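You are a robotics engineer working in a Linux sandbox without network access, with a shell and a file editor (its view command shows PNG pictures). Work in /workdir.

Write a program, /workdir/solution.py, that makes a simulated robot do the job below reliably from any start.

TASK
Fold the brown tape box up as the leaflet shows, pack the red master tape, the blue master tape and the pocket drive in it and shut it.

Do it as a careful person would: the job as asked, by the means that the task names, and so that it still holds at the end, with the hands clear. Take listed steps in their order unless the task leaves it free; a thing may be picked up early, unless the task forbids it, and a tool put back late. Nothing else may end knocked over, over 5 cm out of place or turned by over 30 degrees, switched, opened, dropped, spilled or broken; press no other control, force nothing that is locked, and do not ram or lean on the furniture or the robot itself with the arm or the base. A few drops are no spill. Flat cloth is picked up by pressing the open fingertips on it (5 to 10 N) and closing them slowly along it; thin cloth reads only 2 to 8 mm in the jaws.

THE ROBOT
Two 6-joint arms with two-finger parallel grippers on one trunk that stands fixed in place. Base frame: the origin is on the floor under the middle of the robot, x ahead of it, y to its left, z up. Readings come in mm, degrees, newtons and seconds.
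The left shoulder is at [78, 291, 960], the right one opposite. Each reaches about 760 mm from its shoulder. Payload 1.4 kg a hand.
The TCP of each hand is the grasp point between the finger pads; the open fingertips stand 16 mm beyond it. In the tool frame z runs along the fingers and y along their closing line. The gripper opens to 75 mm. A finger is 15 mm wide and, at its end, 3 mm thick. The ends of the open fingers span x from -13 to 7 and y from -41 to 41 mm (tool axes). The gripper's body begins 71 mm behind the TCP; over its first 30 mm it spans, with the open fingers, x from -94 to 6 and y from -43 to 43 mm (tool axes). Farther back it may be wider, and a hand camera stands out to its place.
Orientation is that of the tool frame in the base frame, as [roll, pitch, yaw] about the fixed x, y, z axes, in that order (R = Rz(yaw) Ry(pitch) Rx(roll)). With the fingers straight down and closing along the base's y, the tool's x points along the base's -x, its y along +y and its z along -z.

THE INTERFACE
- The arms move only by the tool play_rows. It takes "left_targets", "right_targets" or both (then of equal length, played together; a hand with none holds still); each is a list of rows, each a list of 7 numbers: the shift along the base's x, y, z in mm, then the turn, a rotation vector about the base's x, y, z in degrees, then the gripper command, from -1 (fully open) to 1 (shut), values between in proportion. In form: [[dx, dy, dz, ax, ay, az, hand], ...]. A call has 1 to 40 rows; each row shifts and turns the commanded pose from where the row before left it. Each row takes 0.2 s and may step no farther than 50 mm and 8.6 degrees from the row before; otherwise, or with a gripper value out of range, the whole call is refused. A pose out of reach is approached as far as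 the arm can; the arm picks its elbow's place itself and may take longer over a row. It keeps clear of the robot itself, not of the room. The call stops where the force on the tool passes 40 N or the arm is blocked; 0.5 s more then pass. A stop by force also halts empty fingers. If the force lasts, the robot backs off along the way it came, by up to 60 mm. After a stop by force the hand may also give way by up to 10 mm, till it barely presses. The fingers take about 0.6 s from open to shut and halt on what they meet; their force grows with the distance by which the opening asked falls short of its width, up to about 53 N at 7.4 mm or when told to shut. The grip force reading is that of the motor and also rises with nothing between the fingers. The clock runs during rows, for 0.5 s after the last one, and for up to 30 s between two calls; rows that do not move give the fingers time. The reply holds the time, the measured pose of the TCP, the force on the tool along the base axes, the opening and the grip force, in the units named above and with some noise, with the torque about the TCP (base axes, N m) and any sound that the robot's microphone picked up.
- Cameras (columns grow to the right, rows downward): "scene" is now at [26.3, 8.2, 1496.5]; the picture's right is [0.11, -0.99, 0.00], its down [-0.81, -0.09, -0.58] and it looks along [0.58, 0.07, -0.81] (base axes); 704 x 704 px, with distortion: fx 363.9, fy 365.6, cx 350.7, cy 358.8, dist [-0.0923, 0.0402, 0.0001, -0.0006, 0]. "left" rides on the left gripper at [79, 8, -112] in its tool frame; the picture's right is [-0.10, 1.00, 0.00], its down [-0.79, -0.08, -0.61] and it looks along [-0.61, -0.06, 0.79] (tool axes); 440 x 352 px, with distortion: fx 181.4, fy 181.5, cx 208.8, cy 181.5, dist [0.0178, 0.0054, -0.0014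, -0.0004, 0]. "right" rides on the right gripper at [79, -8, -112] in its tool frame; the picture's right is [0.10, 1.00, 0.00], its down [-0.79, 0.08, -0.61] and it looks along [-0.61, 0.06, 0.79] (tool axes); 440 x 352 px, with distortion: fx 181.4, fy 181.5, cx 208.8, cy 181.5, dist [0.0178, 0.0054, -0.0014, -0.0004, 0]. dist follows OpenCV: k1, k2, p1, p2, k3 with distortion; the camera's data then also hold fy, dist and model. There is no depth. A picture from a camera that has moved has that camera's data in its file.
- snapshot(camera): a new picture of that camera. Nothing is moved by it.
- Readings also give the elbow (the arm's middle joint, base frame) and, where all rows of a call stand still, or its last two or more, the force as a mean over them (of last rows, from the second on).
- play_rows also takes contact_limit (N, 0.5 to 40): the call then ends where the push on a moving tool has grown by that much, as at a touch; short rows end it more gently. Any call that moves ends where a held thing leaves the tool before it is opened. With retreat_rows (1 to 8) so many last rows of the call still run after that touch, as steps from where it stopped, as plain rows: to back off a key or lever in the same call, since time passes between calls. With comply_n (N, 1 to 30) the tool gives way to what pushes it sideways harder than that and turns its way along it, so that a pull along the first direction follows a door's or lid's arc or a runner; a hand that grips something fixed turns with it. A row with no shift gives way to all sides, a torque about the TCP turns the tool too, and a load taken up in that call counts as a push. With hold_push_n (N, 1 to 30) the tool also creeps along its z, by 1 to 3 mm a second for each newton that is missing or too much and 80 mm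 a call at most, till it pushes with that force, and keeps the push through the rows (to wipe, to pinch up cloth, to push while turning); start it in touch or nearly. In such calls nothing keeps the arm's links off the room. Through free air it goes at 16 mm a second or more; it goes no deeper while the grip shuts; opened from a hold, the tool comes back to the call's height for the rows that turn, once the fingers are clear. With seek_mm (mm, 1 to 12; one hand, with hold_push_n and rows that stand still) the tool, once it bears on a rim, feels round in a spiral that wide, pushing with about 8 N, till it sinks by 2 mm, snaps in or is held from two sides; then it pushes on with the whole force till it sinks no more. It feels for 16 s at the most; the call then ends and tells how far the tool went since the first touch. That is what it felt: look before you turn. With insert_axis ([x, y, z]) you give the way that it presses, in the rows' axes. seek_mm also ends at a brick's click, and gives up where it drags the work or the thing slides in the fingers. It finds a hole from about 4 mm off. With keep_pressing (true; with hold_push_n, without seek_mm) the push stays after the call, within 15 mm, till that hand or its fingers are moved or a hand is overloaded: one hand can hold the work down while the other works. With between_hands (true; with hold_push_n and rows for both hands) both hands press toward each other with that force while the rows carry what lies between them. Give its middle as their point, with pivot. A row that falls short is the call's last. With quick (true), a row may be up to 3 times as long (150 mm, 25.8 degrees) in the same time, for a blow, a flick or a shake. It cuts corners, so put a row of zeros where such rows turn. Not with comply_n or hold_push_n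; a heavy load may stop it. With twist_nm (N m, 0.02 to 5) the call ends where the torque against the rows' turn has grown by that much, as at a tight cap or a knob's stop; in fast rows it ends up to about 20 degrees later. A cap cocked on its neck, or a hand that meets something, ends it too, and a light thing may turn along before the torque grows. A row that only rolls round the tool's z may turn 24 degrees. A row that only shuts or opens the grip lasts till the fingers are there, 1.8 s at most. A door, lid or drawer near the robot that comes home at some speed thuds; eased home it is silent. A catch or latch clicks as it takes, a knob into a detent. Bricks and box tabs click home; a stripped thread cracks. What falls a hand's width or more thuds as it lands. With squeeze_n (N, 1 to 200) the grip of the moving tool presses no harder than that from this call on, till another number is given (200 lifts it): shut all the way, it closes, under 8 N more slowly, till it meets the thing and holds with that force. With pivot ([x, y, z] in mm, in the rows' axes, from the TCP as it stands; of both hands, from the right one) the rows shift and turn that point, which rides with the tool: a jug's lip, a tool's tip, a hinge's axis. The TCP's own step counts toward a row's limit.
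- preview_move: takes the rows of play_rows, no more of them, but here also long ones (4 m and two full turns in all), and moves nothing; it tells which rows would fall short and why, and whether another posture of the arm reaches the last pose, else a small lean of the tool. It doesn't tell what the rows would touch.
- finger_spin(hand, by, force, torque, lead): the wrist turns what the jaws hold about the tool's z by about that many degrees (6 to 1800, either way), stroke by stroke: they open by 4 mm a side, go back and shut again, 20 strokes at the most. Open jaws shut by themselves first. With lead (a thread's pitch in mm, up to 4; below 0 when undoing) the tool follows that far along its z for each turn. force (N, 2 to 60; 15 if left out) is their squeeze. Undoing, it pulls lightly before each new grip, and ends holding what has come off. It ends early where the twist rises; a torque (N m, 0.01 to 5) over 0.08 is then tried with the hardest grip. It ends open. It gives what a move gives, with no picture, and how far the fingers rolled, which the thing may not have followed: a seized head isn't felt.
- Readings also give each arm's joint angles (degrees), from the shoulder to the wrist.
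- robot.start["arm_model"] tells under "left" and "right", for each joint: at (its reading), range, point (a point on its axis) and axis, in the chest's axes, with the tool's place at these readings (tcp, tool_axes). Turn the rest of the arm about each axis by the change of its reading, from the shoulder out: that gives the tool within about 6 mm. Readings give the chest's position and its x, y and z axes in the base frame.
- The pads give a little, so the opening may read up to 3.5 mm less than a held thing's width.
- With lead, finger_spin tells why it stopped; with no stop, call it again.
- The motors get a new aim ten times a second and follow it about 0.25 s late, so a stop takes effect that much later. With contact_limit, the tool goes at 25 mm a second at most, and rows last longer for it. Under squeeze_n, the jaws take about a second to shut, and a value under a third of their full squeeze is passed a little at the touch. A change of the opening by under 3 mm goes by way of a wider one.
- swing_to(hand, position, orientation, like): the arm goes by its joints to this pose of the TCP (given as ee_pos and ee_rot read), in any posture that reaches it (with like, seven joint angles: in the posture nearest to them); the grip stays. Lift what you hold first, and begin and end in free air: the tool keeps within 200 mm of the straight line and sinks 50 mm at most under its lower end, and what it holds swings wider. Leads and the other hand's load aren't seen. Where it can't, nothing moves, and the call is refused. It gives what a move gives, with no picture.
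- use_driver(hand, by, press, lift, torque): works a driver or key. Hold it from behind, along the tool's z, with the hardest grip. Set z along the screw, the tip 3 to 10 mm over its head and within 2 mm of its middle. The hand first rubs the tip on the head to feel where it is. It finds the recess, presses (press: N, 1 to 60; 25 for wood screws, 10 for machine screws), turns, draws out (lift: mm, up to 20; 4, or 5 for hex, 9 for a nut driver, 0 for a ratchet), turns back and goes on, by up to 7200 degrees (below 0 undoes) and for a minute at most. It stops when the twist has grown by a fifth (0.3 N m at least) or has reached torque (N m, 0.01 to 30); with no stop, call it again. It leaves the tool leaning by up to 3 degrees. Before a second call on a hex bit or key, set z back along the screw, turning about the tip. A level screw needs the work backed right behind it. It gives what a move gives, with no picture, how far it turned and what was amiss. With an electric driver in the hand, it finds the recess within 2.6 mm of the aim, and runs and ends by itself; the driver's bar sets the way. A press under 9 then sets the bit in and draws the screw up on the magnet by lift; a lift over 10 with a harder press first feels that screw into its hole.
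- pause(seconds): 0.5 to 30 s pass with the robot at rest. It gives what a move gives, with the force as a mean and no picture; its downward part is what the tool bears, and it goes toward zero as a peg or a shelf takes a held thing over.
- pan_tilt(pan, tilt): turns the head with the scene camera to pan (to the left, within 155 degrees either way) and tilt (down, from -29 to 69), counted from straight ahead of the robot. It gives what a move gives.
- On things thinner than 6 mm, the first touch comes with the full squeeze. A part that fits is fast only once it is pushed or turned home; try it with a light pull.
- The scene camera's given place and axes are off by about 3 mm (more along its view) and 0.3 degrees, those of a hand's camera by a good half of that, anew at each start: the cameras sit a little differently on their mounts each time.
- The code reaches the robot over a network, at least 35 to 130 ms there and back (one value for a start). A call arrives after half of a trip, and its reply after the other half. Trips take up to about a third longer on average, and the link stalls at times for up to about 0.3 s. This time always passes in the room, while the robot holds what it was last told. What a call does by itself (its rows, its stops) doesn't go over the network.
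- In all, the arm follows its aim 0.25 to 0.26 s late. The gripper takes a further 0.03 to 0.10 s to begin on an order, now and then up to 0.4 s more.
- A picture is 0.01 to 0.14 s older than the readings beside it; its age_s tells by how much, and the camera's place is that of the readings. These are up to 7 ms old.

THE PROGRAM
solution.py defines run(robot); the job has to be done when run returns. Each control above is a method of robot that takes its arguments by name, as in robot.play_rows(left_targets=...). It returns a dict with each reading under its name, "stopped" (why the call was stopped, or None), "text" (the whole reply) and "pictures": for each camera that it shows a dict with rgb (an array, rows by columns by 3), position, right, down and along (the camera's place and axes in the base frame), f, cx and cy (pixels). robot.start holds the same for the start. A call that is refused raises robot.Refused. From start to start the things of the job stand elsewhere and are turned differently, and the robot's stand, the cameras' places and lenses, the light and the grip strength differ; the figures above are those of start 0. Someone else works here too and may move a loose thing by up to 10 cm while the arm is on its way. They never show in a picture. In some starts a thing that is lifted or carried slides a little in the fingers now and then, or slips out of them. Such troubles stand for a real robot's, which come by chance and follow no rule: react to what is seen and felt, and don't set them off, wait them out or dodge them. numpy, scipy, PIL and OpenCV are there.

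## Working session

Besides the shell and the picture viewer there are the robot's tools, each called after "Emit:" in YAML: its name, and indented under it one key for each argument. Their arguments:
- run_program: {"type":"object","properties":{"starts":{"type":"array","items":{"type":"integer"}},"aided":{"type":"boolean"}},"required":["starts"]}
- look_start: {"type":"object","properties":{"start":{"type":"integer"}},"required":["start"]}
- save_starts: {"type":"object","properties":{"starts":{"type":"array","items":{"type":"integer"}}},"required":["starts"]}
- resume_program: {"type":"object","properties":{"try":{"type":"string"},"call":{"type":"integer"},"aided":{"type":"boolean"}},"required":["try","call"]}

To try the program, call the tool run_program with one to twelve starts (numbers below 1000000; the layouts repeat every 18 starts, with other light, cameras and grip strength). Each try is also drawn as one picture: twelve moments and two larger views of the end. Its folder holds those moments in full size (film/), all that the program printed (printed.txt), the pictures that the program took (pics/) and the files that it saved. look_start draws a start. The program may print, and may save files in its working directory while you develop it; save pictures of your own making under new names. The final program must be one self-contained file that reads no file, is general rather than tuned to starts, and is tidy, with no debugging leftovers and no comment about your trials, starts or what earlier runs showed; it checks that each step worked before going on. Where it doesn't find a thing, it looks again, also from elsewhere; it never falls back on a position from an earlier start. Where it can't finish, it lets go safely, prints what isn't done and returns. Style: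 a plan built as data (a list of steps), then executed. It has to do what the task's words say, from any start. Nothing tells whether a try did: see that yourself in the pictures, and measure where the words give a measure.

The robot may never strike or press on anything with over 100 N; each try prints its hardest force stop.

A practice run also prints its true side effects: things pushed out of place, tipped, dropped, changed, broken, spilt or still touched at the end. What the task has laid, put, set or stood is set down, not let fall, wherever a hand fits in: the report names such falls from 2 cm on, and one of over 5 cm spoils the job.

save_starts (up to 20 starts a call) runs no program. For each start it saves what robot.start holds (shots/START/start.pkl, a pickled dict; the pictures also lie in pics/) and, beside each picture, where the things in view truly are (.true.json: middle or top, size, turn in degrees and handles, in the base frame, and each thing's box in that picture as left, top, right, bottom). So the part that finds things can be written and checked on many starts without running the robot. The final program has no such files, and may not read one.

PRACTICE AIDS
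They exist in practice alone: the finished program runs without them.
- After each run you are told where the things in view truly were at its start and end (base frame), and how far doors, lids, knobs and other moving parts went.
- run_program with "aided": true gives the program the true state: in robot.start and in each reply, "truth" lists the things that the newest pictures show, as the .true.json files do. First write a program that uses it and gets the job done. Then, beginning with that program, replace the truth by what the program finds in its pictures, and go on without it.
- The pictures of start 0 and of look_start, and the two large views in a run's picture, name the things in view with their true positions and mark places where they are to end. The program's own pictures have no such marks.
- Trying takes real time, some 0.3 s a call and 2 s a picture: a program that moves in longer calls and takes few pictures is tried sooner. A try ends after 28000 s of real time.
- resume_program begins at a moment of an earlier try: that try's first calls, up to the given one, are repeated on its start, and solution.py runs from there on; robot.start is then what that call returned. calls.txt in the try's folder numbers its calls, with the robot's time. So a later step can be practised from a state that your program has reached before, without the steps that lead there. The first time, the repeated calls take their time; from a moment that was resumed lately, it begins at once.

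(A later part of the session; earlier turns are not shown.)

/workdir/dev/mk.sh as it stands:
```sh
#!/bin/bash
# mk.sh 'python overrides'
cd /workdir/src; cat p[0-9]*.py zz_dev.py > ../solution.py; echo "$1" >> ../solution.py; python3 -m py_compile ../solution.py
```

```bash
cd /workdir && cat src/zz_dev*; sed -n 1,20p solution.py; sed -n 205,530p solution.py
```

```text
# ================================================================ DEV
import pickle, time, os, glob, traceback
np.set_printoptions(suppress=True, precision=1, linewidth=220)
CAL={'left':vec(0.04,0.14,0.42,2.73,0.65,1.93,0.03,0.23,0.31,22.4,.6,2.7),'right':vec(-0.15,-0.11,-0.79,1.62,0.16,1.13,0.03,0.25,0.72,8.9,.4,2.1)}
NAMES={'right side':'far side','left side':'near side','right front ear':'far front ear','left front ear':'near front ear','right back ear':'far back ear','left back ear':'near back ear','right lid wing':'far wing','left lid wing':'near wing','lid flap':'flap'}
SHORT={'far side':'fS','near side':'nS','far front ear':'fFE','near front ear':'nFE','far back ear':'fBE','near back ear':'nBE','far wing':'fW','near wing':'nW','flap':'fl','front wall':'FW','wall top':'WT','inner wall':'IW','back wall':'BW','lid':'lid'}
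class Rec:
    def __init__(s,r,n0=0):
        s._r=r; s.start=r.start; s.Refused=r.Refused; s.n0=n0; s.log=[('start',{},{k:v for k,v in r.start.items() if k!='pictures'})]; s.f=open('log.txt','w'); s.truth={}; s.told={}; s.views=[]; s.items=[]; s.fresh=set(); s.see(r.start)
    def see(s,o):
        T=o.get('truth') or []
        if T: s.fresh=set(); s.items=[t for t in T if 'box' not in t['name']] or s.items
        for t in T:
            n=t['name'].replace('brown tape box','').strip(); n=NAMES.get(n,n); s.truth[n]=t; s.fresh.add(n)
    def __getattr__(s,n):
        def f(**k):
            t0=time.time(); o=getattr(s._r,n)(**k); o['wall']=time.time()-t0; s.log.append((n,k,{a:b for a,b in o.items() if a!='pictures'})); s.see(o); return o
        return f
    def n(s): return s.n0+len(s.log)-1
    def p(s,*a): print('#%d'%s.n(),*a,file=s.f,flush=True)
    def save(s): s.p('wall %.0f'%sum(l[2].get('wall',0) for l in s.log),'sim',max(l[2].get('time') or 0 for l in s.log)); pickle.dump(s.log,open('log.pkl','wb')); DRY or [pickle.dump(s.views[i:i+20],open('views%02d.pkl'%(i//20),'wb')) for i in range(0,len(s.views),20)]
    def angles(s):
        b=s.truth.get('')
        if not b or 'centre' not in b: return ''
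        
        t='box(%d,%d,%d)%d/%d '%(*b['centre'][:2],b['centre'][2]-751,b['yaw'],b['tilt']);old,s.lastbox=s.__dict__.get('lastbox'),t
        return (t if t!=old else '')+' '.join('%s=%.0f'%(SHORT[k],t['now']) for k,t in s.truth.items() if k in SHORT and k in s.fresh and s.news(k,t))
    def news(s,k,t):
        if abs(t.get('now',0)-s.told.get(k,0))<1.5: return False
        s.told[k]=t.get('now',0);return True
REC=None
try: RUN=int(os.path.basename(os.getcwd())[:3]);START=int(os.getcwd().split('start')[-1])
except ValueError: RUN=START=0
def say(*a): REC.p(*a)
def tell(job,hand,tag='',frame=None):
    rig=job.rig;f=frame or job.box;g=rig.goal[hand]
    say(tag,hand[0],'want',f.local(g.place).round().astype(int),'is',f.local(rig.where(hand,g.point)).round().astype(int),'F',(f.axes.T@rig.force(hand)).round().astype(int),'w%.0f'%rig.width(hand),REC.angles(),[l[:60] for l in rig.reading['text'].split('\n') if not l.startswith(('left','right','time','chest','head','stop'))] or '')
SAB={}
def sabotage(k):
    if SAB.get(START)==k: SAB.pop(START);say('SABOTAGE',k);return True
AIMS=False;DRY=False;GO_ON=False;OVERRIDE=False;STOP=99
def keep(job,view,**k):
    if not DRY: REC.views.append(dict(n=REC.n(),cam=view.camera,pic=view.picture,joints=view.joints,openings=view.openings,laden=view.laden,state=job.eyes.state.copy(),cov=job.eyes.covariance.astype('f'),truth={n:t['now'] if 'now' in t else (t.get('centre'),t.get('yaw')) for n,t in REC.truth.items()},items=REC.items,**k))
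def check(job,view,found,guesses,tag=''):
    tag=tag or next(iter(guesses[0]),'');E=job.eyes;keep(job,view,found=found,tag=tag,guesses=guesses,prior=job.eyes.before);b=REC.truth.get('');L=getattr(E,'last',((0,0),0,0));txt=''
    if b:
        d=E.pose-vec(*b['centre'][:2],b['yaw']);bad={n:t['now'] for n,t in REC.truth.items() if n in SHORT and 'now' in t and n in REC.fresh and abs(E.angle(n)-t['now'])>(3 if n==tag else 9)}
        txt='d%s '%d+' '.join('%s:%.0f/%.0f'%(SHORT[n],E.angle(n),a) for n,a in bad.items())
        if OVERRIDE:
            for n,a in bad.items():
                if abs(E.angle(n)-a)>6 and (n!=tag or OVERRIDE>1): E.folded(n,a,2.)
            if OVERRIDE>1 and np.abs(d).max()>22: E.state[:3]-=d
    if (tag in CREASES and view.camera!='scene' and (not b or tag in bad)) or not found or (b and (set(bad)-{tag} or np.abs(d).max()>9)) or min(L[0])<.6: say('look',view.camera[0],'' if found else 'FAILED',tag,'%.0f'%E.angle(tag) if tag in CREASES else '','%.2f %.2f s%.0f n%d'%(*L[0],L[1],L[2]),txt)
def check_item(job,view,name,score,pose):
    keep(job,view,item=name,score=score,pose=pose);T=[t for t in REC.items if ('drive' in t['name'])==('drive' in name)];e=''
    if T: t=min(T,key=lambda t:np.hypot(*(pose[:2]-t['centre'][:2])));e=np.r_[pose[:2]-t['centre'][:2],wrap(pose[2]-t['yaw'],180)]
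    if view.camera!='scene' or score<.48 or (T and np.abs(e).max()>11): say('item',view.camera[0],name,'%.2f'%score,pose.round(),e)
def safe(f):
    def g(*a,**k):
        try: f(*a,**k)
        except Exception: say('HOOK',traceback.format_exc()[-200:])
    return g
check,check_item,tell=safe(check),safe(check_item),safe(tell)
real_run=run
def run(robot):
    global REC
    REC=Rec(robot);del PLAN[STOP:]
    try: real_run(REC)
    except Exception: say('Traceback '+traceback.format_exc()[-900:])
    finally: say('END',REC.angles());REC.save()
_doubt=Eyes.doubt
def doubt(self,*a): _doubt(self,*a);self.before=(self.state.copy(),self.covariance.astype('f'))
Eyes.doubt=doubt
"""Folds a roll-end card box from its flat blank, packs two tapes and a drive in it and shuts it.

The box, its creases and the errors of the soft arms are tracked by fitting a model of the blank to the pictures.
PLAN, at the end, lists the steps; each one looks whether it has worked and is tried again if not.
"""
import contextlib
import copy
import itertools
import re

import numpy as np
import cv2
from scipy.ndimage import map_coordinates
from scipy.spatial import ConvexHull
from scipy.spatial.transform import Rotation

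X, Y, Z = np.eye(3)
HANDS = ("left", "right")


TABLE = 750.0
OPEN = 75.0
TIP = vec(0, 0, 16)
COMPLIANCE = vec(0.72, 0.72, 0.72, 5.7, 5.7, 5.7)       # degrees per N m
STICTION = vec(0.22, 0.33, 0.33, 0.22, 0.28, 0.3)       # degrees that a joint trails its order
FARTHEST = 96.0                                         # mm that an order may lie beyond the hand
NEAREST = 239.0                                         # the least x to which a low hand is ordered
PARKED = {"left": vec(190, 440, 990), "right": vec(190, -440, 990)}


class Trouble(Exception):
    """A step did not go as planned."""


class Stopped(Trouble):
    """A move ended early; the hands have let go and backed off."""


def fingertip(side, opening):
    """The inner edge of one fingertip in the tool frame; side is the sign of its y."""
    return vec(0, side * opening / 2, 16)


class Goal:
    """Where a point of the tool is to be, the opening ordered, and the forces to exert.

    The joints are soft, so a force is exerted by ordering them beyond the pose by what it bends them.
    loads lists pairs of a point of the tool and a force along the base axes.
    """

    def __init__(self, place, axes, opening, point=TIP, loads=(), pace=25.0, rows=1):
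        self.place, self.axes, self.opening, self.point = np.asarray(place, float), axes, opening, point
        self.force = sum((np.asarray(f, float) for _, f in loads), np.zeros(3))
        self.torque = sum((np.cross(axes @ (at - point), f) for at, f in loads), np.zeros(3))
        self.pace, self.rows, self.under_card = pace, rows, False

    def but(self, **changes):
        other = copy.copy(self)
        other.__dict__.update(changes)
        return other

    def about(self, point):
        """The same goal, told for another point of the tool."""
        shift = self.axes @ (point - self.point)
        return self.but(place=self.place + shift, point=point, torque=self.torque - np.cross(shift, self.force))

    def eased(self, rows=3):
        return self.but(force=np.zeros(3), torque=np.zeros(3), rows=rows)

    def toward(self, other, share):
        mixed = {name: getattr(self, name) + share * (getattr(other, name) - getattr(self, name))
                 for name in ("place", "opening", "point", "force", "torque")}
        return other.but(axes=turn(share * turn_of(other.axes @ self.axes.T)) @ self.axes, **mixed)


def bending(hand, q, goal):
    """By how much a goal's loads bend the joints at the angles q."""
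    tcp, R, at, axes = forward(hand, q)
    bend = COMPLIANCE * (np.cross(axes, tcp + R @ goal.point - at) @ goal.force + axes @ goal.torque) / 1000
    return bend * min(1.0, FARTHEST / (np.linalg.norm(forward(hand, q + bend)[0] - tcp) + 1e-9))


def fits_rows(hand, start, end, count):
    """Whether the way between two sets of joint angles may be gone in so many rows."""
    poses = [forward(hand, q)[:2] for q in np.linspace(start, end, count + 1)]
    return all(np.linalg.norm(b - a) < 48 and np.linalg.norm(turn_of(B @ A.T)) < 8.3 for (a, A), (b, B) in zip(poses, poses[1:]))


class Rig:
    """Moves the hands to true poses, given the errors of the arms' readings."""

    def __init__(self, robot):
        self.robot = robot
        self.reading, self.carrying, self.clicks, self.adrift = robot.start, None, 0, set()
        self.head_turns = itertools.cycle([vec(*robot.start["head pan, tilt"]) + way for way in ((-14, -4), (12, 3), (0, 0))])
        self.errors = {hand: np.zeros(12) for hand in HANDS}
        self.ordered, self.wanted, self.drift, self.offset, self.goal = {}, {}, {}, {}, {}
        for hand in HANDS:
            self.restart(hand, min(OPEN, self.width(hand)))

    def restart(self, hand, opening):
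        """Takes the measured pose for the ordered one."""
        self.ordered[hand] = self.wanted[hand] = self.joints(hand)
        self.drift[hand], self.offset[hand] = np.zeros((2, 6))
        self.goal[hand] = Goal(self.where(hand), self.pose(hand)[1], opening)

    def joints(self, hand):
        return np.array(self.reading[hand + "_joint angles"])[[0, 1, 3, 4, 5, 6]]

    def width(self, hand):
        return self.reading[hand + "_grip_width"]

    def laden(self, hand):
        return bool(self.carrying) and hand == "right"

    def grips_card(self, hand):
        return not self.laden(hand) and self.width(hand) > self.goal[hand].opening + 1.5

    def force(self, hand):
        return np.array(self.reading[hand + "_contact_force"])

    def pose(self, hand):
        return true_pose(hand, self.joints(hand), self.errors[hand])

    def where(self, hand, point=TIP):
        tcp, axes = self.pose(hand)
        return tcp + axes @ point

    def joints_at(self, hand, goal):
        return joints_for(hand, goal.place, goal.axes, goal.point, self.errors[hand])

    def reaches(self, hand, goal, elbow=0.0):
        """Whether the arm can take a goal's pose with room left in its joints, and more of it in the elbow."""
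        q = self.joints_at(hand, goal)
        return bool(np.all(q > JOINT_LOW + 1) and np.all(q < JOINT_HIGH - 1) and q[2] > JOINT_LOW[2] + elbow)

    def exerts(self, hand, goal):
        """Whether the arm can also be ordered as far beyond a goal as its loads ask, clear of the robot's body."""
        q = self.joints_at(hand, goal)
        order = q + bending(hand, q, goal)
        return (self.reaches(hand, goal, 10) and bool(np.all(order > JOINT_LOW - 2) and np.all(order < JOINT_HIGH + 2))
                and forward(hand, order)[0][0] > NEAREST)

    def order_for(self, hand, goal):
        """The joint angles to order for a goal, allowing for its loads and for friction."""
        q = self.joints_at(hand, goal)
        self.drift[hand] = np.clip(self.drift[hand] + (q - self.wanted[hand]) / 0.6, -1, 1)
        self.wanted[hand] = q
        order = q + bending(hand, q, goal) + STICTION * self.drift[hand] + self.offset[hand]
        return np.clip(order, JOINT_LOW - 0.3, JOINT_HIGH + 0.3)

    def line(self, hand, goals):
        """Goals, one a row, along straight lines through the given ones."""
        steps, last = [], self.goal[hand]
        for goal in goals:
            if np.abs(goal.point - last.point)[[0, 2]].max() > 0.1:
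                last = last.about(goal.point)
            turned = np.linalg.norm(turn_of(goal.axes @ last.axes.T))
            moved = np.linalg.norm(goal.place - last.place)
            count = int(np.ceil(max(goal.rows, moved / goal.pace, turned / min(7.0, goal.pace / 2.5)) - 1e-6))
            steps += [last.toward(goal, i / count) for i in range(1, count + 1)]
            last = goal
        return steps

    def swing(self, hand, goal, height):
        """Goals that rise to a height over the table, turn the wrist the way that it can, and sink to a goal."""
        start = self.goal[hand].eased(1).about(goal.point)
        ends = [g.but(place=vec(*g.place[:2], max(g.place[2], TABLE + height)), pace=40.0) for g in (start, goal)]
        first, last = (self.joints_at(hand, g) for g in ends)
        count = int(np.ceil(max(1, np.linalg.norm(ends[1].place - ends[0].place) / 40, np.abs(last - first)[3:].max() / 7)))
        across = [ends[0].toward(ends[1], i / count).but(
            axes=true_pose(hand, first + (last - first) * i / count, self.errors[hand])[1], pace=45.0, rows=1)
            for i in range(1, count + 1)]
        return ends[:1] * int(ends[0].place[2] > start.place[2] + 1) + across + [goal]

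    def orders_for(self, steps):
        """For each row that takes the hands through their steps together: its step, and each hand's joint angles and opening."""
        rows = []
        for i in range(max(map(len, steps.values()))):
            before = dict(self.ordered)
            for hand in steps:
                self.goal[hand] = steps[hand][min(i, len(steps[hand]) - 1)]
                self.ordered[hand] = self.order_for(hand, self.goal[hand])
            parts = next(count for count in itertools.count(1) if all(fits_rows(hand, before[hand], self.ordered[hand], count) for hand in steps))
            rows += [(i, {hand: (before[hand] + (self.ordered[hand] - before[hand]) * part / parts, self.goal[hand].opening)
                          for hand in steps}) for part in range(1, parts + 1)]
        return rows

    def play(self, steps, squeeze):
        """Plays steps; after an early end it gives the reason and the steps that are left."""
        poses = {hand: forward(hand, self.ordered[hand])[:2] for hand in steps}
        rows = self.orders_for(steps)
        for first in range(0, len(rows), 40):
            chunk, options = rows[first:first + 40], {} if squeeze is None else {"squeeze_n": squeeze}
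            for _, orders in chunk:
                for hand, (q, opening) in orders.items():
                    (a, A), (b, B) = poses[hand], forward(hand, q)[:2]
                    grip, poses[hand] = np.clip(1 - 2 * opening / OPEN, -1, 1), (b, B)
                    options.setdefault(hand + "_targets", []).append(np.r_[b - a, turn_of(B @ A.T), grip].tolist())
            self.reading = self.robot.play_rows(**options)
            self.clicks += str(self.reading.get("heard")).count("click")
            why = self.reading["stopped"] or next((text for key, text in self.reading.items() if "reach" in key and text), None)
            if why:
                self.adrift.update(HANDS)
                number = re.search(r"row (\d+)", str(why))
                step, orders = chunk[min(int(number[1]), len(chunk)) - 1 if number else 0]
                self.ordered.update({hand: self.joints(hand) for hand in HANDS} if self.reading["stopped"] else
                                    {hand: q for hand, (q, _) in orders.items()})
                return str(why), {hand: steps.get(hand, [])[step:] or [self.goal[hand]] for hand in HANDS}
        return None, None

    def move(self, squeeze=None, **ways):
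        """Takes the hands through their lists of goals, together.

        A hand that presses on something is meant to be blocked. Card that leaves the jaws is no reason to stop;
        if it keeps doing so, it is barely touched, and the jaws give it room.
        """
        steps = {hand: self.line(hand, goals) for hand, goals in ways.items()}
        for again in range(6):
            why, steps = self.play(steps, squeeze)
            if not why:
                return
            pressing = any(np.linalg.norm(left[0].force) > 6.5 for left in steps.values())
            if "blocked" in why and pressing:
                if max(map(len, steps.values())) == 1:
                    return
            elif self.carrying or "left the tool" not in why:
                break
            elif again:
                hand = "left" if "left hand" in why else "right"
                steps[hand] = [goal.but(opening=goal.opening + 3.5 * (goal.opening > 6)) for goal in steps[hand]]
        self.back_off()
        raise Stopped("a move was stopped: " + why)

    def let_go(self, hand):
        """Opens the jaws about the lower fingertip and draws the hand back; a finger that lies under card is drawn straight out."""
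        axes, width, under = self.pose(hand)[1], self.width(hand), self.goal[hand].under_card
        lower, opening = -np.sign(axes[2, 1]), OPEN if width > 11 else 26
        here = Goal(self.where(hand, fingertip(lower, width)), axes, 0 if self.laden(hand) else width, fingertip(lower, width))
        loose = here if self.laden(hand) or under else here.but(opening=opening, point=fingertip(lower, opening))
        way = -axes[:, 2] if under else Z if width > 11 else unit(Z - 2 * axes[:, 2])
        back = loose.but(place=here.place + 66 * way, pace=14.0)
        self.goal[hand] = here
        self.play({hand: self.line(hand, [loose.but(rows=5), back, back.but(rows=2)])}, 200)

    def back_off(self):
        """Takes the hands off the box and orders their poses anew."""
        for hand in HANDS:
            if self.where(hand)[2] < TABLE + 62 or self.grips_card(hand):
                self.let_go(hand)
        for hand in HANDS:
            tcp, axes, _, _ = forward(hand, np.clip(self.joints(hand), JOINT_LOW + 3, JOINT_HIGH - 3))
            self.anchor(hand, inverse(hand, vec(max(tcp[0], NEAREST + 6), tcp[1], tcp[2] + 8), axes)[0])
            ordered = self.ordered[hand]
            self.restart(hand, self.goal[hand].opening)
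            self.ordered[hand] = ordered
        if self.width("right") < 30:
            self.carrying = None

    def anchor(self, hand, q):
        """Orders joint angles outright: rows only shift the order, and an early end leaves that uncertain."""
        tcp, axes, _, _ = forward(hand, q)
        try:
            self.reading = self.robot.swing_to(hand=hand, position=tcp.tolist(), like=np.insert(q, 2, 0).tolist(),
                                               orientation=Rotation.from_matrix(axes).as_euler("xyz", degrees=True).tolist())
        except self.robot.Refused:
            return
        self.ordered[hand] = q
        self.adrift.discard(hand)

    def go(self, hand, *goals, squeeze=None):
        self.move(squeeze, **{hand: goals})

    def aim(self, hand, *goals, squeeze=None):
        """Goes through goals in free air, then adds to the coming orders what the joints trail by."""
        self.go(hand, *goals, squeeze=squeeze)
        self.offset[hand] = np.clip(self.offset[hand] + self.wanted[hand] - self.joints(hand), -1.2, 1.2)

    def travel(self, height=90.0, **goals):
        self.offset.update({hand: np.zeros(6) for hand in goals})
        self.move(200, **{hand: self.swing(hand, goal, height) for hand, goal in goals.items()})
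        for hand in goals:
            if hand in self.adrift and not self.laden(hand):
                self.anchor(hand, np.clip(self.ordered[hand], JOINT_LOW + 1, JOINT_HIGH - 1))

    def wait(self, seconds):
        self.reading = self.robot.pause(seconds=seconds)

    def turn_head(self):
        pan, tilt = next(self.head_turns)
        self.reading = self.robot.pan_tilt(pan=float(pan), tilt=float(min(tilt, 69)))

    def park(self, *hands):
        self.travel(130.0, **{hand: Goal(PARKED[hand], DOWN, 0 if self.laden(hand) else OPEN) for hand in hands})


# ---------------------------------------------------------------- the box

CARD = 3.0


def mirrored(half):
    return half + [(-x, y) for x, y in half[::-1]]


def box_panels():
    """For each panel of the flat blank: its parent, a point and the axis of its crease, and its outline.

    The box's x runs across it, away from the robot; its y runs from the front wall to the lid.
    """
    panels = {}

    def add(name, parent, pivot, axis, outline):
        panels[name] = (parent, vec(*pivot, 0), vec(*axis, 0), np.array([(x, y, 0.0) for x, y in outline]))

    add("base", None, (0, 0), (1, 0), mirrored([(91.5, -97), (91.5, 96)]))
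    add("front wall", "base", (0, -97), (-1, 0), mirrored([(93, -148), (93, -97)]))
    add("wall top", "front wall", (0, -148), (-1, 0), mirrored([(90, -154.5), (90, -148)]))
    add("inner wall", "wall top", (0, -154.5), (-1, 0),
        mirrored([(32, -204.5), (33, -207.5), (67, -207.5), (68, -204.5), (87, -204.5), (89.5, -154.5)]))
    add("back wall", "base", (0, 96), (1, 0), mirrored([(92, 96), (92, 147)]))
    add("lid", "back wall", (0, 147), (1, 0), mirrored([(87.5, 147), (87.5, 331)]))
    add("flap", "lid", (0, 331), (1, 0), mirrored([(82, 331), (71, 371)]))
    for s, name in ((1, "far"), (-1, "near")):
        def sided(outline):
            return [(s * x, y) for x, y in outline][::s]
        add(name + " side", "base", (s * 91.5, 0), (0, -s), sided([(91.5, -93.5), (143, -93.5), (143, 93), (91.5, 93)]))
        add(name + " front ear", name + " side", (0, -93.5), (-1, 0),
            sided([(94.5, -154), (131.5, -154), (141.5, -134), (141.5, -93.5), (94.5, -93.5)]))
        add(name + " back ear", name + " side", (0, 93), (1, 0),
            sided([(94.5, 93), (141.1, 93), (141.1, 131.5), (131.3, 151), (94.5, 151)]))
        add(name + " wing", "lid", (s * 86.5, 0), (0, -s),
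            sided([(86.5, 151), (104, 160), (119, 178), (130, 199), (130, 306), (86.5, 323)]))
    return panels


PANELS = box_panels()
CREASES = [name for name in PANELS if name != "base"]


def placed_panels(angles):
    """The frame of each panel's middle plane in the box's frame, for the angles of the creases."""
    frames = {"base": Frame(Z * CARD / 2, np.eye(3))}
    for name, angle in zip(CREASES, angles):
        parent, pivot, axis, _ = PANELS[name]
        bend, above = turn(axis * angle), frames[parent]
```

```bash
cd /workdir && cat > dev/clk.py <<'E'
import pickle,glob,sys,numpy as np
for f in sorted(sum([glob.glob('/workdir/runs/%s_*/log.pkl'%a) for a in sys.argv[1:]],[])):
    L=pickle.load(open(f,'rb'));cur={};out=[];mx=0
    for n,(name,k,o) in enumerate(L):
        T={t['name'].replace('brown tape box','').strip():t for t in o.get('truth') or []}
        for q in ('wall top','inner wall','front wall'):
            if q in T: cur[q]=T[q]['now']
        mx=max(mx,cur.get('wall top',0))
        h=str(o.get('heard'))
        if 'click' in h: out.append('#%d x%d(%.0f/%.0f/%.0f)'%(n,h.count('click'),cur['front wall'],cur['wall top'],cur['inner wall']))
    print(f.split('/')[-2],'end %.0f/%.0f/%.0f max %.0f'%(cur.get('front wall',0),cur.get('wall top',0),cur.get('inner wall',0),mx),' '.join(out))
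E
ls runs | cut -c1-3 | uniq -c | tail -12; python3 dev/clk.py 060 061 062 063 064
```

```text
      4 055
      6 056
     12 057
      6 058
     12 059
     12 060
     12 061
      8 062
     12 063
      6 064
     12 065
     12 066
060_start106 end 89/91/88 max 98 #307 x2(90/81/100)
060_start109 end 89/88/92 max 98 #343 x2(90/83/98)
060_start114 end 89/87/92 max 98 #376 x2(90/82/99)
060_start118 end 90/81/98 max 81 #391 x2(90/81/98)
060_start126 end 90/86/93 max 98 #419 x2(90/79/101)
060_start128 end 90/87/92 max 98 #323 x2(90/82/99)
060_start131 end 90/88/91 max 98 #376 x2(90/84/96)
060_start133 end 89/88/92 max 98 #317 x2(90/80/101)
060_start135 end 0/-0/-0 max 0 
060_start137 end 90/80/99 max 98 #331 x2(90/81/100)
060_start138 end 90/84/95 max 90 #316 x2(90/81/99)
060_start141 end 90/86/94 max 98 #338 x2(90/80/101)
061_start135 end 90/85/94 max 96 #307 x2(90/79/101)
061_start144 end 89/88/92 max 97 #354 x2(90/79/101)
061_start145 end 89/89/90 max 98 #323 x2(90/80/101)
061_start146 end 89/89/90 max 98 #285 x2(90/81/100)
061_start147 end 90/74/105 max 80 #274 x2(90/80/100)
061_start148 end 90/85/94 max 99 #247 x2(90/80/100)
061_start149 end 89/91/88 max 98 #369 x2(90/81/99)
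061_start150 end 89/89/90 max 98 #310 x2(90/81/100)
061_start151 end 89/88/91 max 97 #264 x2(90/80/100)
061_start152 end 90/86/93 max 98 #380 x2(90/80/101)
061_start154 end 90/85/95 max 96 #297 x2(90/79/101)
061_start155 end 90/92/88 max 98 #348 x2(90/81/99)
062_start147 end 89/88/91 max 98 #302 x2(90/82/99)
062_start156 end 89/89/91 max 98 #392 x2(90/80/101)
062_start157 end 89/90/89 max 98 #261 x2(90/82/98)
062_start158 end 89/90/90 max 98 #251 x2(90/80/100)
062_start159 end 90/86/93 max 97 #272 x2(90/80/101)
062_start160 end 89/91/88 max 98 #336 x2(90/80/100)
062_start161 end 89/90/89 max 98 #386 x2(90/81/100)
062_start162 end 89/90/90 max 99 #425 x2(90/79/101)
063_start0 end 89/88/92 max 98 #322 x2(90/80/101)
063_start10 end 89/88/91 max 98 #280 x2(90/80/101)
063_start11 end 89/90/89 max 99 #302 x2(90/80/100)
063_start12 end 89/87/92 max 98 #274 x2(90/80/101)
063_start13 end 90/85/94 max 95 #258 x2(90/80/101)
063_start147 end 89/88/91 max 98 #275 x2(90/80/101)
063_start156 end 89/87/92 max 98 #256 x2(90/80/101)
063_start161 end 90/86/93 max 99 #335 x2(90/80/100)
063_start162 end 90/87/92 max 98 #384 x2(90/80/101)
063_start2 end 90/85/94 max 97 #271 x2(90/81/100)
063_start5 end 90/85/94 max 98 #344 x2(90/80/100)
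063_start9 end 90/86/94 max 98 #352 x2(90/80/101)
064_start1 end 89/89/90 max 98 #317 x2(90/83/98)
064_start3 end 89/89/90 max 98 #291 x2(90/80/101)
064_start4 end 89/87/92 max 98 #305 x2(90/80/100)
064_start6 end 89/90/90 max 98 #403 x2(90/80/101)
064_start7 end 90/84/95 max 92 #289 x2(90/82/98)
064_start8 end 89/89/91 max 98 #316 x2(90/80/101)
```

```bash
cd /workdir && dev/mk.sh 'OVERRIDE=0;GO_ON=False' && tail -3 solution.py
```

```text
def doubt(self,*a): _doubt(self,*a);self.before=(self.state.copy(),self.covariance.astype('f'))
Eyes.doubt=doubt
OVERRIDE=0;GO_ON=False
```

Emit:
run_program:
  starts: [185,193]
  aided: true

```text
start 185: the program ran to its end; ended at 1361 s after 695 calls; force stops 3, the hardest at 40 N; side effects: none; picture: runs/067_start185/film.png
truly, at the start (base frame, mm): brown tape box middle [461.0, 178.0, 751.0], turned -19.0 degrees; master tape middle [380.0, -98.0, 758.0], turned 16.0 degrees; brown tape box inside top [461.0, 180.0, 753.0], turned -19.0 degrees; master tape middle [622.0, -43.0, 758.0], turned -172.0 degrees; pocket drive middle [559.0, -135.0, 758.0], turned -16.0 degrees; brown tape box left side middle [350.0, 217.0, 751.0], turned to 0.0 degrees (shut 90.0, open 0.0); brown tape box left front ear middle [310.0, 101.0, 751.0], turned to -0.0 degrees (shut 90.0, open 0.0); brown tape box front wall middle [420.0, 63.0, 751.0], turned to -0.0 degrees (shut 90.0, open 0.0); brown tape box left back ear middle [390.0, 332.0, 751.0], turned to 0.0 degrees (shut 90.0, open 0.0); brown tape box wall top middle [411.0, 36.0, 751.0], turned to 0.0 degrees (shut 90.0, open 0.0); brown tape box inner wall middle [402.0, 9.0, 751.0], turned to 0.0 degrees (shut 90.0, open 0.0); brown tape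 box back wall middle [501.0, 294.0, 751.0], turned to -0.0 degrees (shut 90.0, open 0.0); brown tape box right side middle [571.0, 140.0, 751.0], turned to 0.0 degrees (shut 90.0, open 0.0); brown tape box right front ear middle [531.0, 24.0, 751.0], turned to -0.0 degrees (shut 90.0, open 0.0); brown tape box left lid wing middle [439.0, 443.0, 751.0], turned to 0.0 degrees (shut 90.0, open 0.0); brown tape box right back ear middle [611.0, 255.0, 751.0], turned to 0.0 degrees (shut 90.0, open 0.0)
truly, at the end (base frame, mm): brown tape box middle [396.0, -61.0, 751.0], turned 0.0 degrees; master tape middle [435.0, -94.0, 761.0], turned 89.0 degrees; brown tape box inside top [396.0, -59.0, 753.0], turned 0.0 degrees; master tape middle [357.0, -92.0, 761.0], turned -91.0 degrees; pocket drive middle [389.0, -11.0, 761.0], turned 0.0 degrees; brown tape box wall top middle [396.0, -154.0, 802.0], turned to 91.8 degrees (shut 90.0, open 0.0); brown tape box front wall middle [396.0, -157.0, 777.0], turned to 89.5 degrees (shut 90.0, open 0.0); brown tape box inner wall middle [396.0, -150.0, 777.0], turned to 87.4 degrees (shut 90.0, open 0.0); brown tape box lid flap middle [396.0, -146.0, 775.0], turned to 85.4 degrees (shut 90.0, open 0.0); brown tape box right front ear middle [458.0, -154.0, 777.0], turned to 89.6 degrees (shut 90.0, open 0.0)
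truly, parts that move: brown tape box left side turns from 90 (shut) to 0 (open) degrees: 0 at the start, 0 to 138.2 on the way, 90.3 at the end; brown tape box left front ear turns from 90 (shut) to 0 (open) degrees: -0 at the start, -7.3 to 151.7 on the way, 89.6 at the end; brown tape box front wall turns from 90 (shut) to 0 (open) degrees: -0 at the start, -1.1 to 91 on the way, 89.5 at the end; brown tape box left back ear turns from 90 (shut) to 0 (open) degrees: 0 at the start, -7.3 to 164.1 on the way, 92.4 at the end; brown tape box wall top turns from 90 (shut) to 0 (open) degrees: 0 at the start, -0.2 to 97.4 on the way, 91.8 at the end; brown tape box inner wall turns from 90 (shut) to 0 (open) degrees: 0 at the start, 0 to 110.5 on the way, 87.4 at the end; brown tape box back wall turns from 90 (shut) to 0 (open) degrees: -0 at the start, -1.4 to 90.5 on the way, 87.7 at the end; brown tape box right side turns from 90 (shut) to 0 (open) degrees: 0 at the start, 0 to 147.7 on the way, 89.7 at the end
The box is folded, packed and shut.

start 193: the program ran to its end; ended at 1089 s after 553 calls; force stops 1, the hardest at 40 N; side effects: none; picture: runs/067_start193/film.png
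truly, at the start (base frame, mm): brown tape box middle [535.0, 28.0, 752.0], turned 28.0 degrees; master tape middle [396.0, -310.0, 758.0], turned 153.0 degrees; brown tape box inside top [534.0, 29.0, 753.0], turned 28.0 degrees; master tape middle [507.0, -436.0, 758.0], turned 161.0 degrees; pocket drive middle [591.0, -269.0, 758.0], turned -122.0 degrees; brown tape box left back ear middle [374.0, 79.0, 752.0], turned to -0.0 degrees (shut 90.0, open 0.0); brown tape box left lid wing middle [326.0, 191.0, 751.0], turned to 0.0 degrees (shut 90.0, open 0.0); brown tape box left side middle [432.0, -28.0, 752.0], turned to -0.0 degrees (shut 90.0, open 0.0); brown tape box left front ear middle [490.0, -136.0, 752.0], turned to 0.0 degrees (shut 90.0, open 0.0); brown tape box back wall middle [477.0, 135.0, 752.0], turned to -0.1 degrees (shut 90.0, open 0.0); brown tape box lid middle [422.0, 238.0, 751.0], turned to 0.1 degrees (shut 90.0, open 0.0); brown tape box lid flap middle [368.0, 337.0, 751.0], turned to -0.0 degrees (shut 90.0, open 0.0); brown tape box front wall middle [593.0, -80.0, 752.0], turned to 0.0 degrees (shut 90.0, open 0.0); brown tape box wall top middle [607.0, -105.0, 752.0], turned to 0.0 degrees (shut 90.0, open 0.0); brown tape box inner wall middle [620.0, -130.0, 752.0], turned to 0.0 degrees (shut 90.0, open 0.0); brown tape box right back ear middle [580.0, 191.0, 752.0], turned to -0.0 degrees (shut 90.0, open 0.0)
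truly, at the end (base frame, mm): brown tape box middle [404.0, -61.0, 751.0], turned 0.0 degrees; master tape middle [442.0, -96.0, 761.0], turned -91.0 degrees; brown tape box inside top [404.0, -59.0, 753.0], turned 0.0 degrees; master tape middle [363.0, -92.0, 761.0], turned -96.0 degrees; pocket drive middle [400.0, -6.0, 761.0], turned 179.0 degrees; brown tape box wall top middle [404.0, -155.0, 803.0], turned to 89.0 degrees (shut 90.0, open 0.0); brown tape box front wall middle [404.0, -158.0, 777.0], turned to 89.4 degrees (shut 90.0, open 0.0); brown tape box inner wall middle [404.0, -151.0, 778.0], turned to 90.2 degrees (shut 90.0, open 0.0); brown tape box lid flap middle [404.0, -146.0, 775.0], turned to 85.4 degrees (shut 90.0, open 0.0); brown tape box right front ear middle [466.0, -155.0, 777.0], turned to 89.6 degrees (shut 90.0, open 0.0)
truly, parts that move: brown tape box left back ear turns from 90 (shut) to 0 (open) degrees: -0 at the start, -16.8 to 164.5 on the way, 92.7 at the end; brown tape box left lid wing turns from 90 (shut) to 0 (open) degrees: 0 at the start, 0 to 162.6 on the way, 93.2 at the end; brown tape box left side turns from 90 (shut) to 0 (open) degrees: -0 at the start, -0 to 142.4 on the way, 89.9 at the end; brown tape box left front ear turns from 90 (shut) to 0 (open) degrees: 0 at the start, -16.8 to 151.7 on the way, 89.6 at the end; brown tape box back wall turns from 90 (shut) to 0 (open) degrees: -0.1 at the start, -1.2 to 90.5 on the way, 87.7 at the end; brown tape box lid turns from 90 (shut) to 0 (open) degrees: 0.1 at the start, -1 to 94.4 on the way, 94.4 at the end; brown tape box lid flap turns from 90 (shut) to 0 (open) degrees: -0 at the start, -0 to 120.9 on the way, 85.4 at the end; brown tape box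 front wall turns from 90 (shut) to 0 (open) degrees: 0 at the start, -1.7 to 91 on the way, 89.4 at the end
The box is folded, packed and shut.
```

```bash
cd /workdir && cp /tmp/solution_065.py solution.py && cmp solution.py /tmp/solution_065.py && diff -rq src /tmp/src_065; tail -3 solution.py; python3 dev/clk.py 067
```

```text
            print("Not done: %s (%s)." % ("; ".join(step[0] for step in PLAN[index:]), trouble))
            return
    print("The box is folded, packed and shut.")
067_start185 end 90/92/87 max 97 #384 x2(90/79/101)
067_start193 end 89/89/90 max 98 #259 x2(90/82/99)
```

Emit:
run_program:
  starts: [198,199,200,201,202,203,204,205,206,207,208,209]

```text
start 198: the program ran to its end; ended at 2175 s after 1121 calls; force stops 1, the hardest at 40 N; side effects: none; picture: runs/068_start198/film.png
truly, at the start (base frame, mm): brown tape box middle [473.0, 196.0, 751.0], turned -17.0 degrees; master tape middle [379.0, -229.0, 758.0], turned -100.0 degrees; brown tape box inside top [474.0, 197.0, 753.0], turned -17.0 degrees; master tape middle [735.0, -82.0, 758.0], turned -60.0 degrees; pocket drive middle [519.0, -97.0, 758.0], turned 22.0 degrees; brown tape box left front ear middle [325.0, 113.0, 751.0], turned to -0.0 degrees (shut 90.0, open 0.0); brown tape box left side middle [361.0, 230.0, 751.0], turned to 0.0 degrees (shut 90.0, open 0.0); brown tape box front wall middle [437.0, 79.0, 751.0], turned to -0.0 degrees (shut 90.0, open 0.0); brown tape box wall top middle [428.0, 51.0, 751.0], turned to 0.0 degrees (shut 90.0, open 0.0); brown tape box inner wall middle [420.0, 24.0, 751.0], turned to 0.0 degrees (shut 90.0, open 0.0); brown tape box left back ear middle [398.0, 347.0, 751.0], turned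 to 0.0 degrees (shut 90.0, open 0.0); brown tape box right front ear middle [548.0, 44.0, 751.0], turned to -0.0 degrees (shut 90.0, open 0.0); brown tape box back wall middle [509.0, 312.0, 751.0], turned to -0.0 degrees (shut 90.0, open 0.0); brown tape box right side middle [585.0, 161.0, 751.0], turned to 0.0 degrees (shut 90.0, open 0.0); brown tape box right back ear middle [621.0, 277.0, 751.0], turned to 0.0 degrees (shut 90.0, open 0.0); brown tape box left lid wing middle [443.0, 459.0, 751.0], turned to 0.0 degrees (shut 90.0, open 0.0)
truly, at the end (base frame, mm): brown tape box middle [406.0, 17.0, 751.0], turned -1.0 degrees; master tape middle [466.0, -12.0, 761.0], turned -91.0 degrees; brown tape box inside top [406.0, 19.0, 753.0], turned -1.0 degrees; master tape middle [408.0, -20.0, 761.0], turned 89.0 degrees; pocket drive middle [470.0, -287.0, 758.0], turned 179.0 degrees; brown tape box left lid wing middle [325.0, 261.0, 772.0], turned to 93.7 degrees (shut 90.0, open 0.0); brown tape box lid flap middle [412.0, 356.0, 771.0], turned to 67.0 degrees (shut 90.0, open 0.0); brown tape box lid middle [410.0, 256.0, 751.0], turned to -0.0 degrees (shut 90.0, open 0.0); brown tape box right lid wing middle [497.0, 258.0, 772.0], turned to 92.8 degrees (shut 90.0, open 0.0); brown tape box left back ear middle [344.0, 110.0, 778.0], turned to 92.8 degrees (shut 90.0, open 0.0)
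truly, parts that move: brown tape box left front ear turns from 90 (shut) to 0 (open) degrees: -0 at the start, -11.6 to 151.8 on the way, 89.6 at the end; brown tape box left side turns from 90 (shut) to 0 (open) degrees: 0 at the start, 0 to 140.2 on the way, 88.8 at the end; brown tape box front wall turns from 90 (shut) to 0 (open) degrees: -0 at the start, -2.7 to 91.1 on the way, 89.5 at the end; brown tape box wall top turns from 90 (shut) to 0 (open) degrees: 0 at the start, -0.2 to 98 on the way, 82.6 at the end; brown tape box inner wall turns from 90 (shut) to 0 (open) degrees: 0 at the start, 0 to 110.3 on the way, 96.5 at the end; brown tape box left back ear turns from 90 (shut) to 0 (open) degrees: 0 at the start, -11.5 to 164.7 on the way, 92.8 at the end; brown tape box right front ear turns from 90 (shut) to 0 (open) degrees: -0 at the start, -27.5 to 149.1 on the way, 89.6 at the end; brown tape box back wall turns from 90 (shut) to 0 (open) degrees: -0 at the start, -2.1 to 1.8 on the way, 0 at the end
trouble: a move was stopped: stopped in row 8 (right hand): the held thing left the tool; the commanded pose is now the measured one
trouble: the blue tape could not be picked up
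trouble: the blue tape could not be picked up
trouble: the blue tape could not be picked up
trouble: the blue tape could not be picked up
trouble: the blue tape could not be picked up
Not done: pack the blue tape; pack the pocket drive; press the front wall home; shut the lid (the blue tape could not be picked up).

start 199: the program ran to its end; ended at 2438 s after 1214 calls; force stops 0; side effects: none; picture: runs/068_start199/film.png
truly, at the start (base frame, mm): brown tape box middle [331.0, 238.0, 751.0], turned -1.0 degrees; master tape middle [309.0, -217.0, 758.0], turned -99.0 degrees; brown tape box inside top [331.0, 239.0, 753.0], turned -1.0 degrees; master tape middle [509.0, -84.0, 758.0], turned -125.0 degrees; pocket drive middle [659.0, -80.0, 758.0], turned -162.0 degrees; brown tape box front wall middle [328.0, 115.0, 751.0], turned to -0.0 degrees (shut 90.0, open 0.0); brown tape box wall top middle [328.0, 87.0, 751.0], turned to -0.0 degrees (shut 90.0, open 0.0); brown tape box left front ear middle [211.0, 118.0, 751.0], turned to -0.0 degrees (shut 90.0, open 0.0); brown tape box left side middle [214.0, 241.0, 751.0], turned to 0.0 degrees (shut 90.0, open 0.0); brown tape box inner wall middle [327.0, 58.0, 751.0], turned to 0.0 degrees (shut 90.0, open 0.0); brown tape box right front ear middle [445.0, 112.0, 751.0], turned to -0.0 degrees (shut 90.0, open 0.0); brown tape box right side middle [448.0, 235.0, 751.0], turned to 0.0 degrees (shut 90.0, open 0.0); brown tape box back wall middle [334.0, 360.0, 751.0], turned to -0.0 degrees (shut 90.0, open 0.0); brown tape box left back ear middle [217.0, 362.0, 751.0], turned to 0.0 degrees (shut 90.0, open 0.0); brown tape box right back ear middle [451.0, 357.0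, 751.0], turned to 0.0 degrees (shut 90.0, open 0.0); brown tape box lid middle [337.0, 477.0, 751.0], turned to 0.0 degrees (shut 90.0, open 0.0)
truly, at the end (base frame, mm): brown tape box middle [401.0, 14.0, 751.0], turned 0.0 degrees; master tape middle [437.0, -18.0, 761.0], turned -90.0 degrees; brown tape box inside top [401.0, 15.0, 753.0], turned 0.0 degrees; master tape middle [461.0, -255.0, 758.0], turned 177.0 degrees; pocket drive middle [376.0, -350.0, 758.0], turned 123.0 degrees; brown tape box left lid wing middle [315.0, 256.0, 772.0], turned to 93.9 degrees (shut 90.0, open 0.0); brown tape box lid flap middle [401.0, 351.0, 771.0], turned to 70.2 degrees (shut 90.0, open 0.0); brown tape box lid middle [401.0, 253.0, 752.0], turned to -0.0 degrees (shut 90.0, open 0.0); brown tape box right lid wing middle [487.0, 256.0, 772.0], turned to 93.6 degrees (shut 90.0, open 0.0); brown tape box left back ear middle [338.0, 106.0, 776.0], turned to 92.6 degrees (shut 90.0, open 0.0)
truly, parts that move: brown tape box front wall turns from 90 (shut) to 0 (open) degrees: -0 at the start, -3 to 91.2 on the way, 89.5 at the end; brown tape box wall top turns from 90 (shut) to 0 (open) degrees: -0 at the start, -0.2 to 98.3 on the way, 84 at the end; brown tape box left front ear turns from 90 (shut) to 0 (open) degrees: -0 at the start, -23.7 to 151.9 on the way, 89.6 at the end; brown tape box left side turns from 90 (shut) to 0 (open) degrees: 0 at the start, 0 to 144.9 on the way, 91 at the end; brown tape box inner wall turns from 90 (shut) to 0 (open) degrees: 0 at the start, 0 to 110.1 on the way, 95.1 at the end; brown tape box right front ear turns from 90 (shut) to 0 (open) degrees: -0 at the start, -21.2 to 152.2 on the way, 89.6 at the end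; brown tape box right side turns from 90 (shut) to 0 (open) degrees: 0 at the start, 0 to 145.7 on the way, 88.9 at the end; brown tape box back wall turns from 90 (shut) to 0 (open) degrees: -0 at the start, -1.1 to 1.6 on the way, 0 at the end
trouble: the blue tape could not be picked up
trouble: the blue tape could not be picked up
trouble: the blue tape could not be picked up
trouble: the blue tape could not be picked up
trouble: the blue tape could not be picked up
trouble: the blue tape could not be picked up
Not done: pack the blue tape; pack the pocket drive; press the front wall home; shut the lid (the blue tape could not be picked up).

start 200: the program ran to its end; ended at 1175 s after 610 calls; force stops 2, the hardest at 40 N; side effects: none; picture: runs/068_start200/film.png
truly, at the start (base frame, mm): brown tape box middle [396.0, 18.0, 751.0], turned 31.0 degrees; master tape middle [401.0, -340.0, 758.0], turned -48.0 degrees; brown tape box inside top [395.0, 19.0, 753.0], turned 31.0 degrees; master tape middle [438.0, -196.0, 761.0], turned -91.0 degrees; pocket drive middle [609.0, -185.0, 758.0], turned 33.0 degrees; brown tape box left back ear middle [234.0, 63.0, 751.0], turned to 0.0 degrees (shut 90.0, open 0.0); brown tape box left front ear middle [358.0, -147.0, 751.0], turned to 0.0 degrees (shut 90.0, open 0.0); brown tape box left side middle [295.0, -42.0, 751.0], turned to 0.0 degrees (shut 90.0, open 0.0); brown tape box back wall middle [334.0, 123.0, 751.0], turned to -0.0 degrees (shut 90.0, open 0.0); brown tape box left lid wing middle [180.0, 172.0, 751.0], turned to 0.0 degrees (shut 90.0, open 0.0); brown tape box inner wall middle [488.0, -137.0, 751.0], turned to -0.0 degrees (shut 90.0, open 0.0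); brown tape box wall top middle [473.0, -112.0, 752.0], turned to -0.0 degrees (shut 90.0, open 0.0); brown tape box front wall middle [459.0, -87.0, 752.0], turned to 0.0 degrees (shut 90.0, open 0.0); brown tape box lid middle [274.0, 224.0, 751.0], turned to 0.0 degrees (shut 90.0, open 0.0); brown tape box right back ear middle [435.0, 182.0, 751.0], turned to 0.0 degrees (shut 90.0, open 0.0); brown tape box right side middle [497.0, 78.0, 752.0], turned to -0.0 degrees (shut 90.0, open 0.0)
truly, at the end (base frame, mm): brown tape box middle [400.0, -55.0, 751.0], turned 0.0 degrees; master tape middle [437.0, -87.0, 761.0], turned 91.0 degrees; brown tape box inside top [400.0, -53.0, 753.0], turned 0.0 degrees; master tape middle [359.0, -86.0, 761.0], turned -91.0 degrees; pocket drive middle [389.0, -3.0, 761.0], turned 1.0 degrees; brown tape box wall top middle [400.0, -148.0, 803.0], turned to 86.3 degrees (shut 90.0, open 0.0); brown tape box front wall middle [400.0, -152.0, 777.0], turned to 89.5 degrees (shut 90.0, open 0.0); brown tape box inner wall middle [400.0, -144.0, 778.0], turned to 92.9 degrees (shut 90.0, open 0.0); brown tape box lid flap middle [400.0, -140.0, 775.0], turned to 85.4 degrees (shut 90.0, open 0.0)
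truly, parts that move: brown tape box left back ear turns from 90 (shut) to 0 (open) degrees: 0 at the start, -22.7 to 164.5 on the way, 92.2 at the end; brown tape box left front ear turns from 90 (shut) to 0 (open) degrees: 0 at the start, -22.7 to 152.1 on the way, 89.6 at the end; brown tape box left side turns from 90 (shut) to 0 (open) degrees: 0 at the start, 0 to 146.1 on the way, 90.3 at the end; brown tape box back wall turns from 90 (shut) to 0 (open) degrees: -0 at the start, -1.4 to 90.5 on the way, 87.7 at the end; brown tape box left lid wing turns from 90 (shut) to 0 (open) degrees: 0 at the start, 0 to 162 on the way, 92.3 at the end; brown tape box inner wall turns from 90 (shut) to 0 (open) degrees: -0 at the start, -0 to 110.3 on the way, 92.9 at the end; brown tape box wall top turns from 90 (shut) to 0 (open) degrees: -0 at the start, -0.2 to 98.6 on the way, 86.3 at the end; brown tape box front wall turns from 90 (shut) to 0 (open) degrees: 0 at the start, -2.3 to 90.9 on the way, 89.5 at the end
The box is folded, packed and shut.

start 201: the program ran to its end; ended at 1127 s after 580 calls; force stops 0; side effects: none; picture: runs/068_start201/film.png
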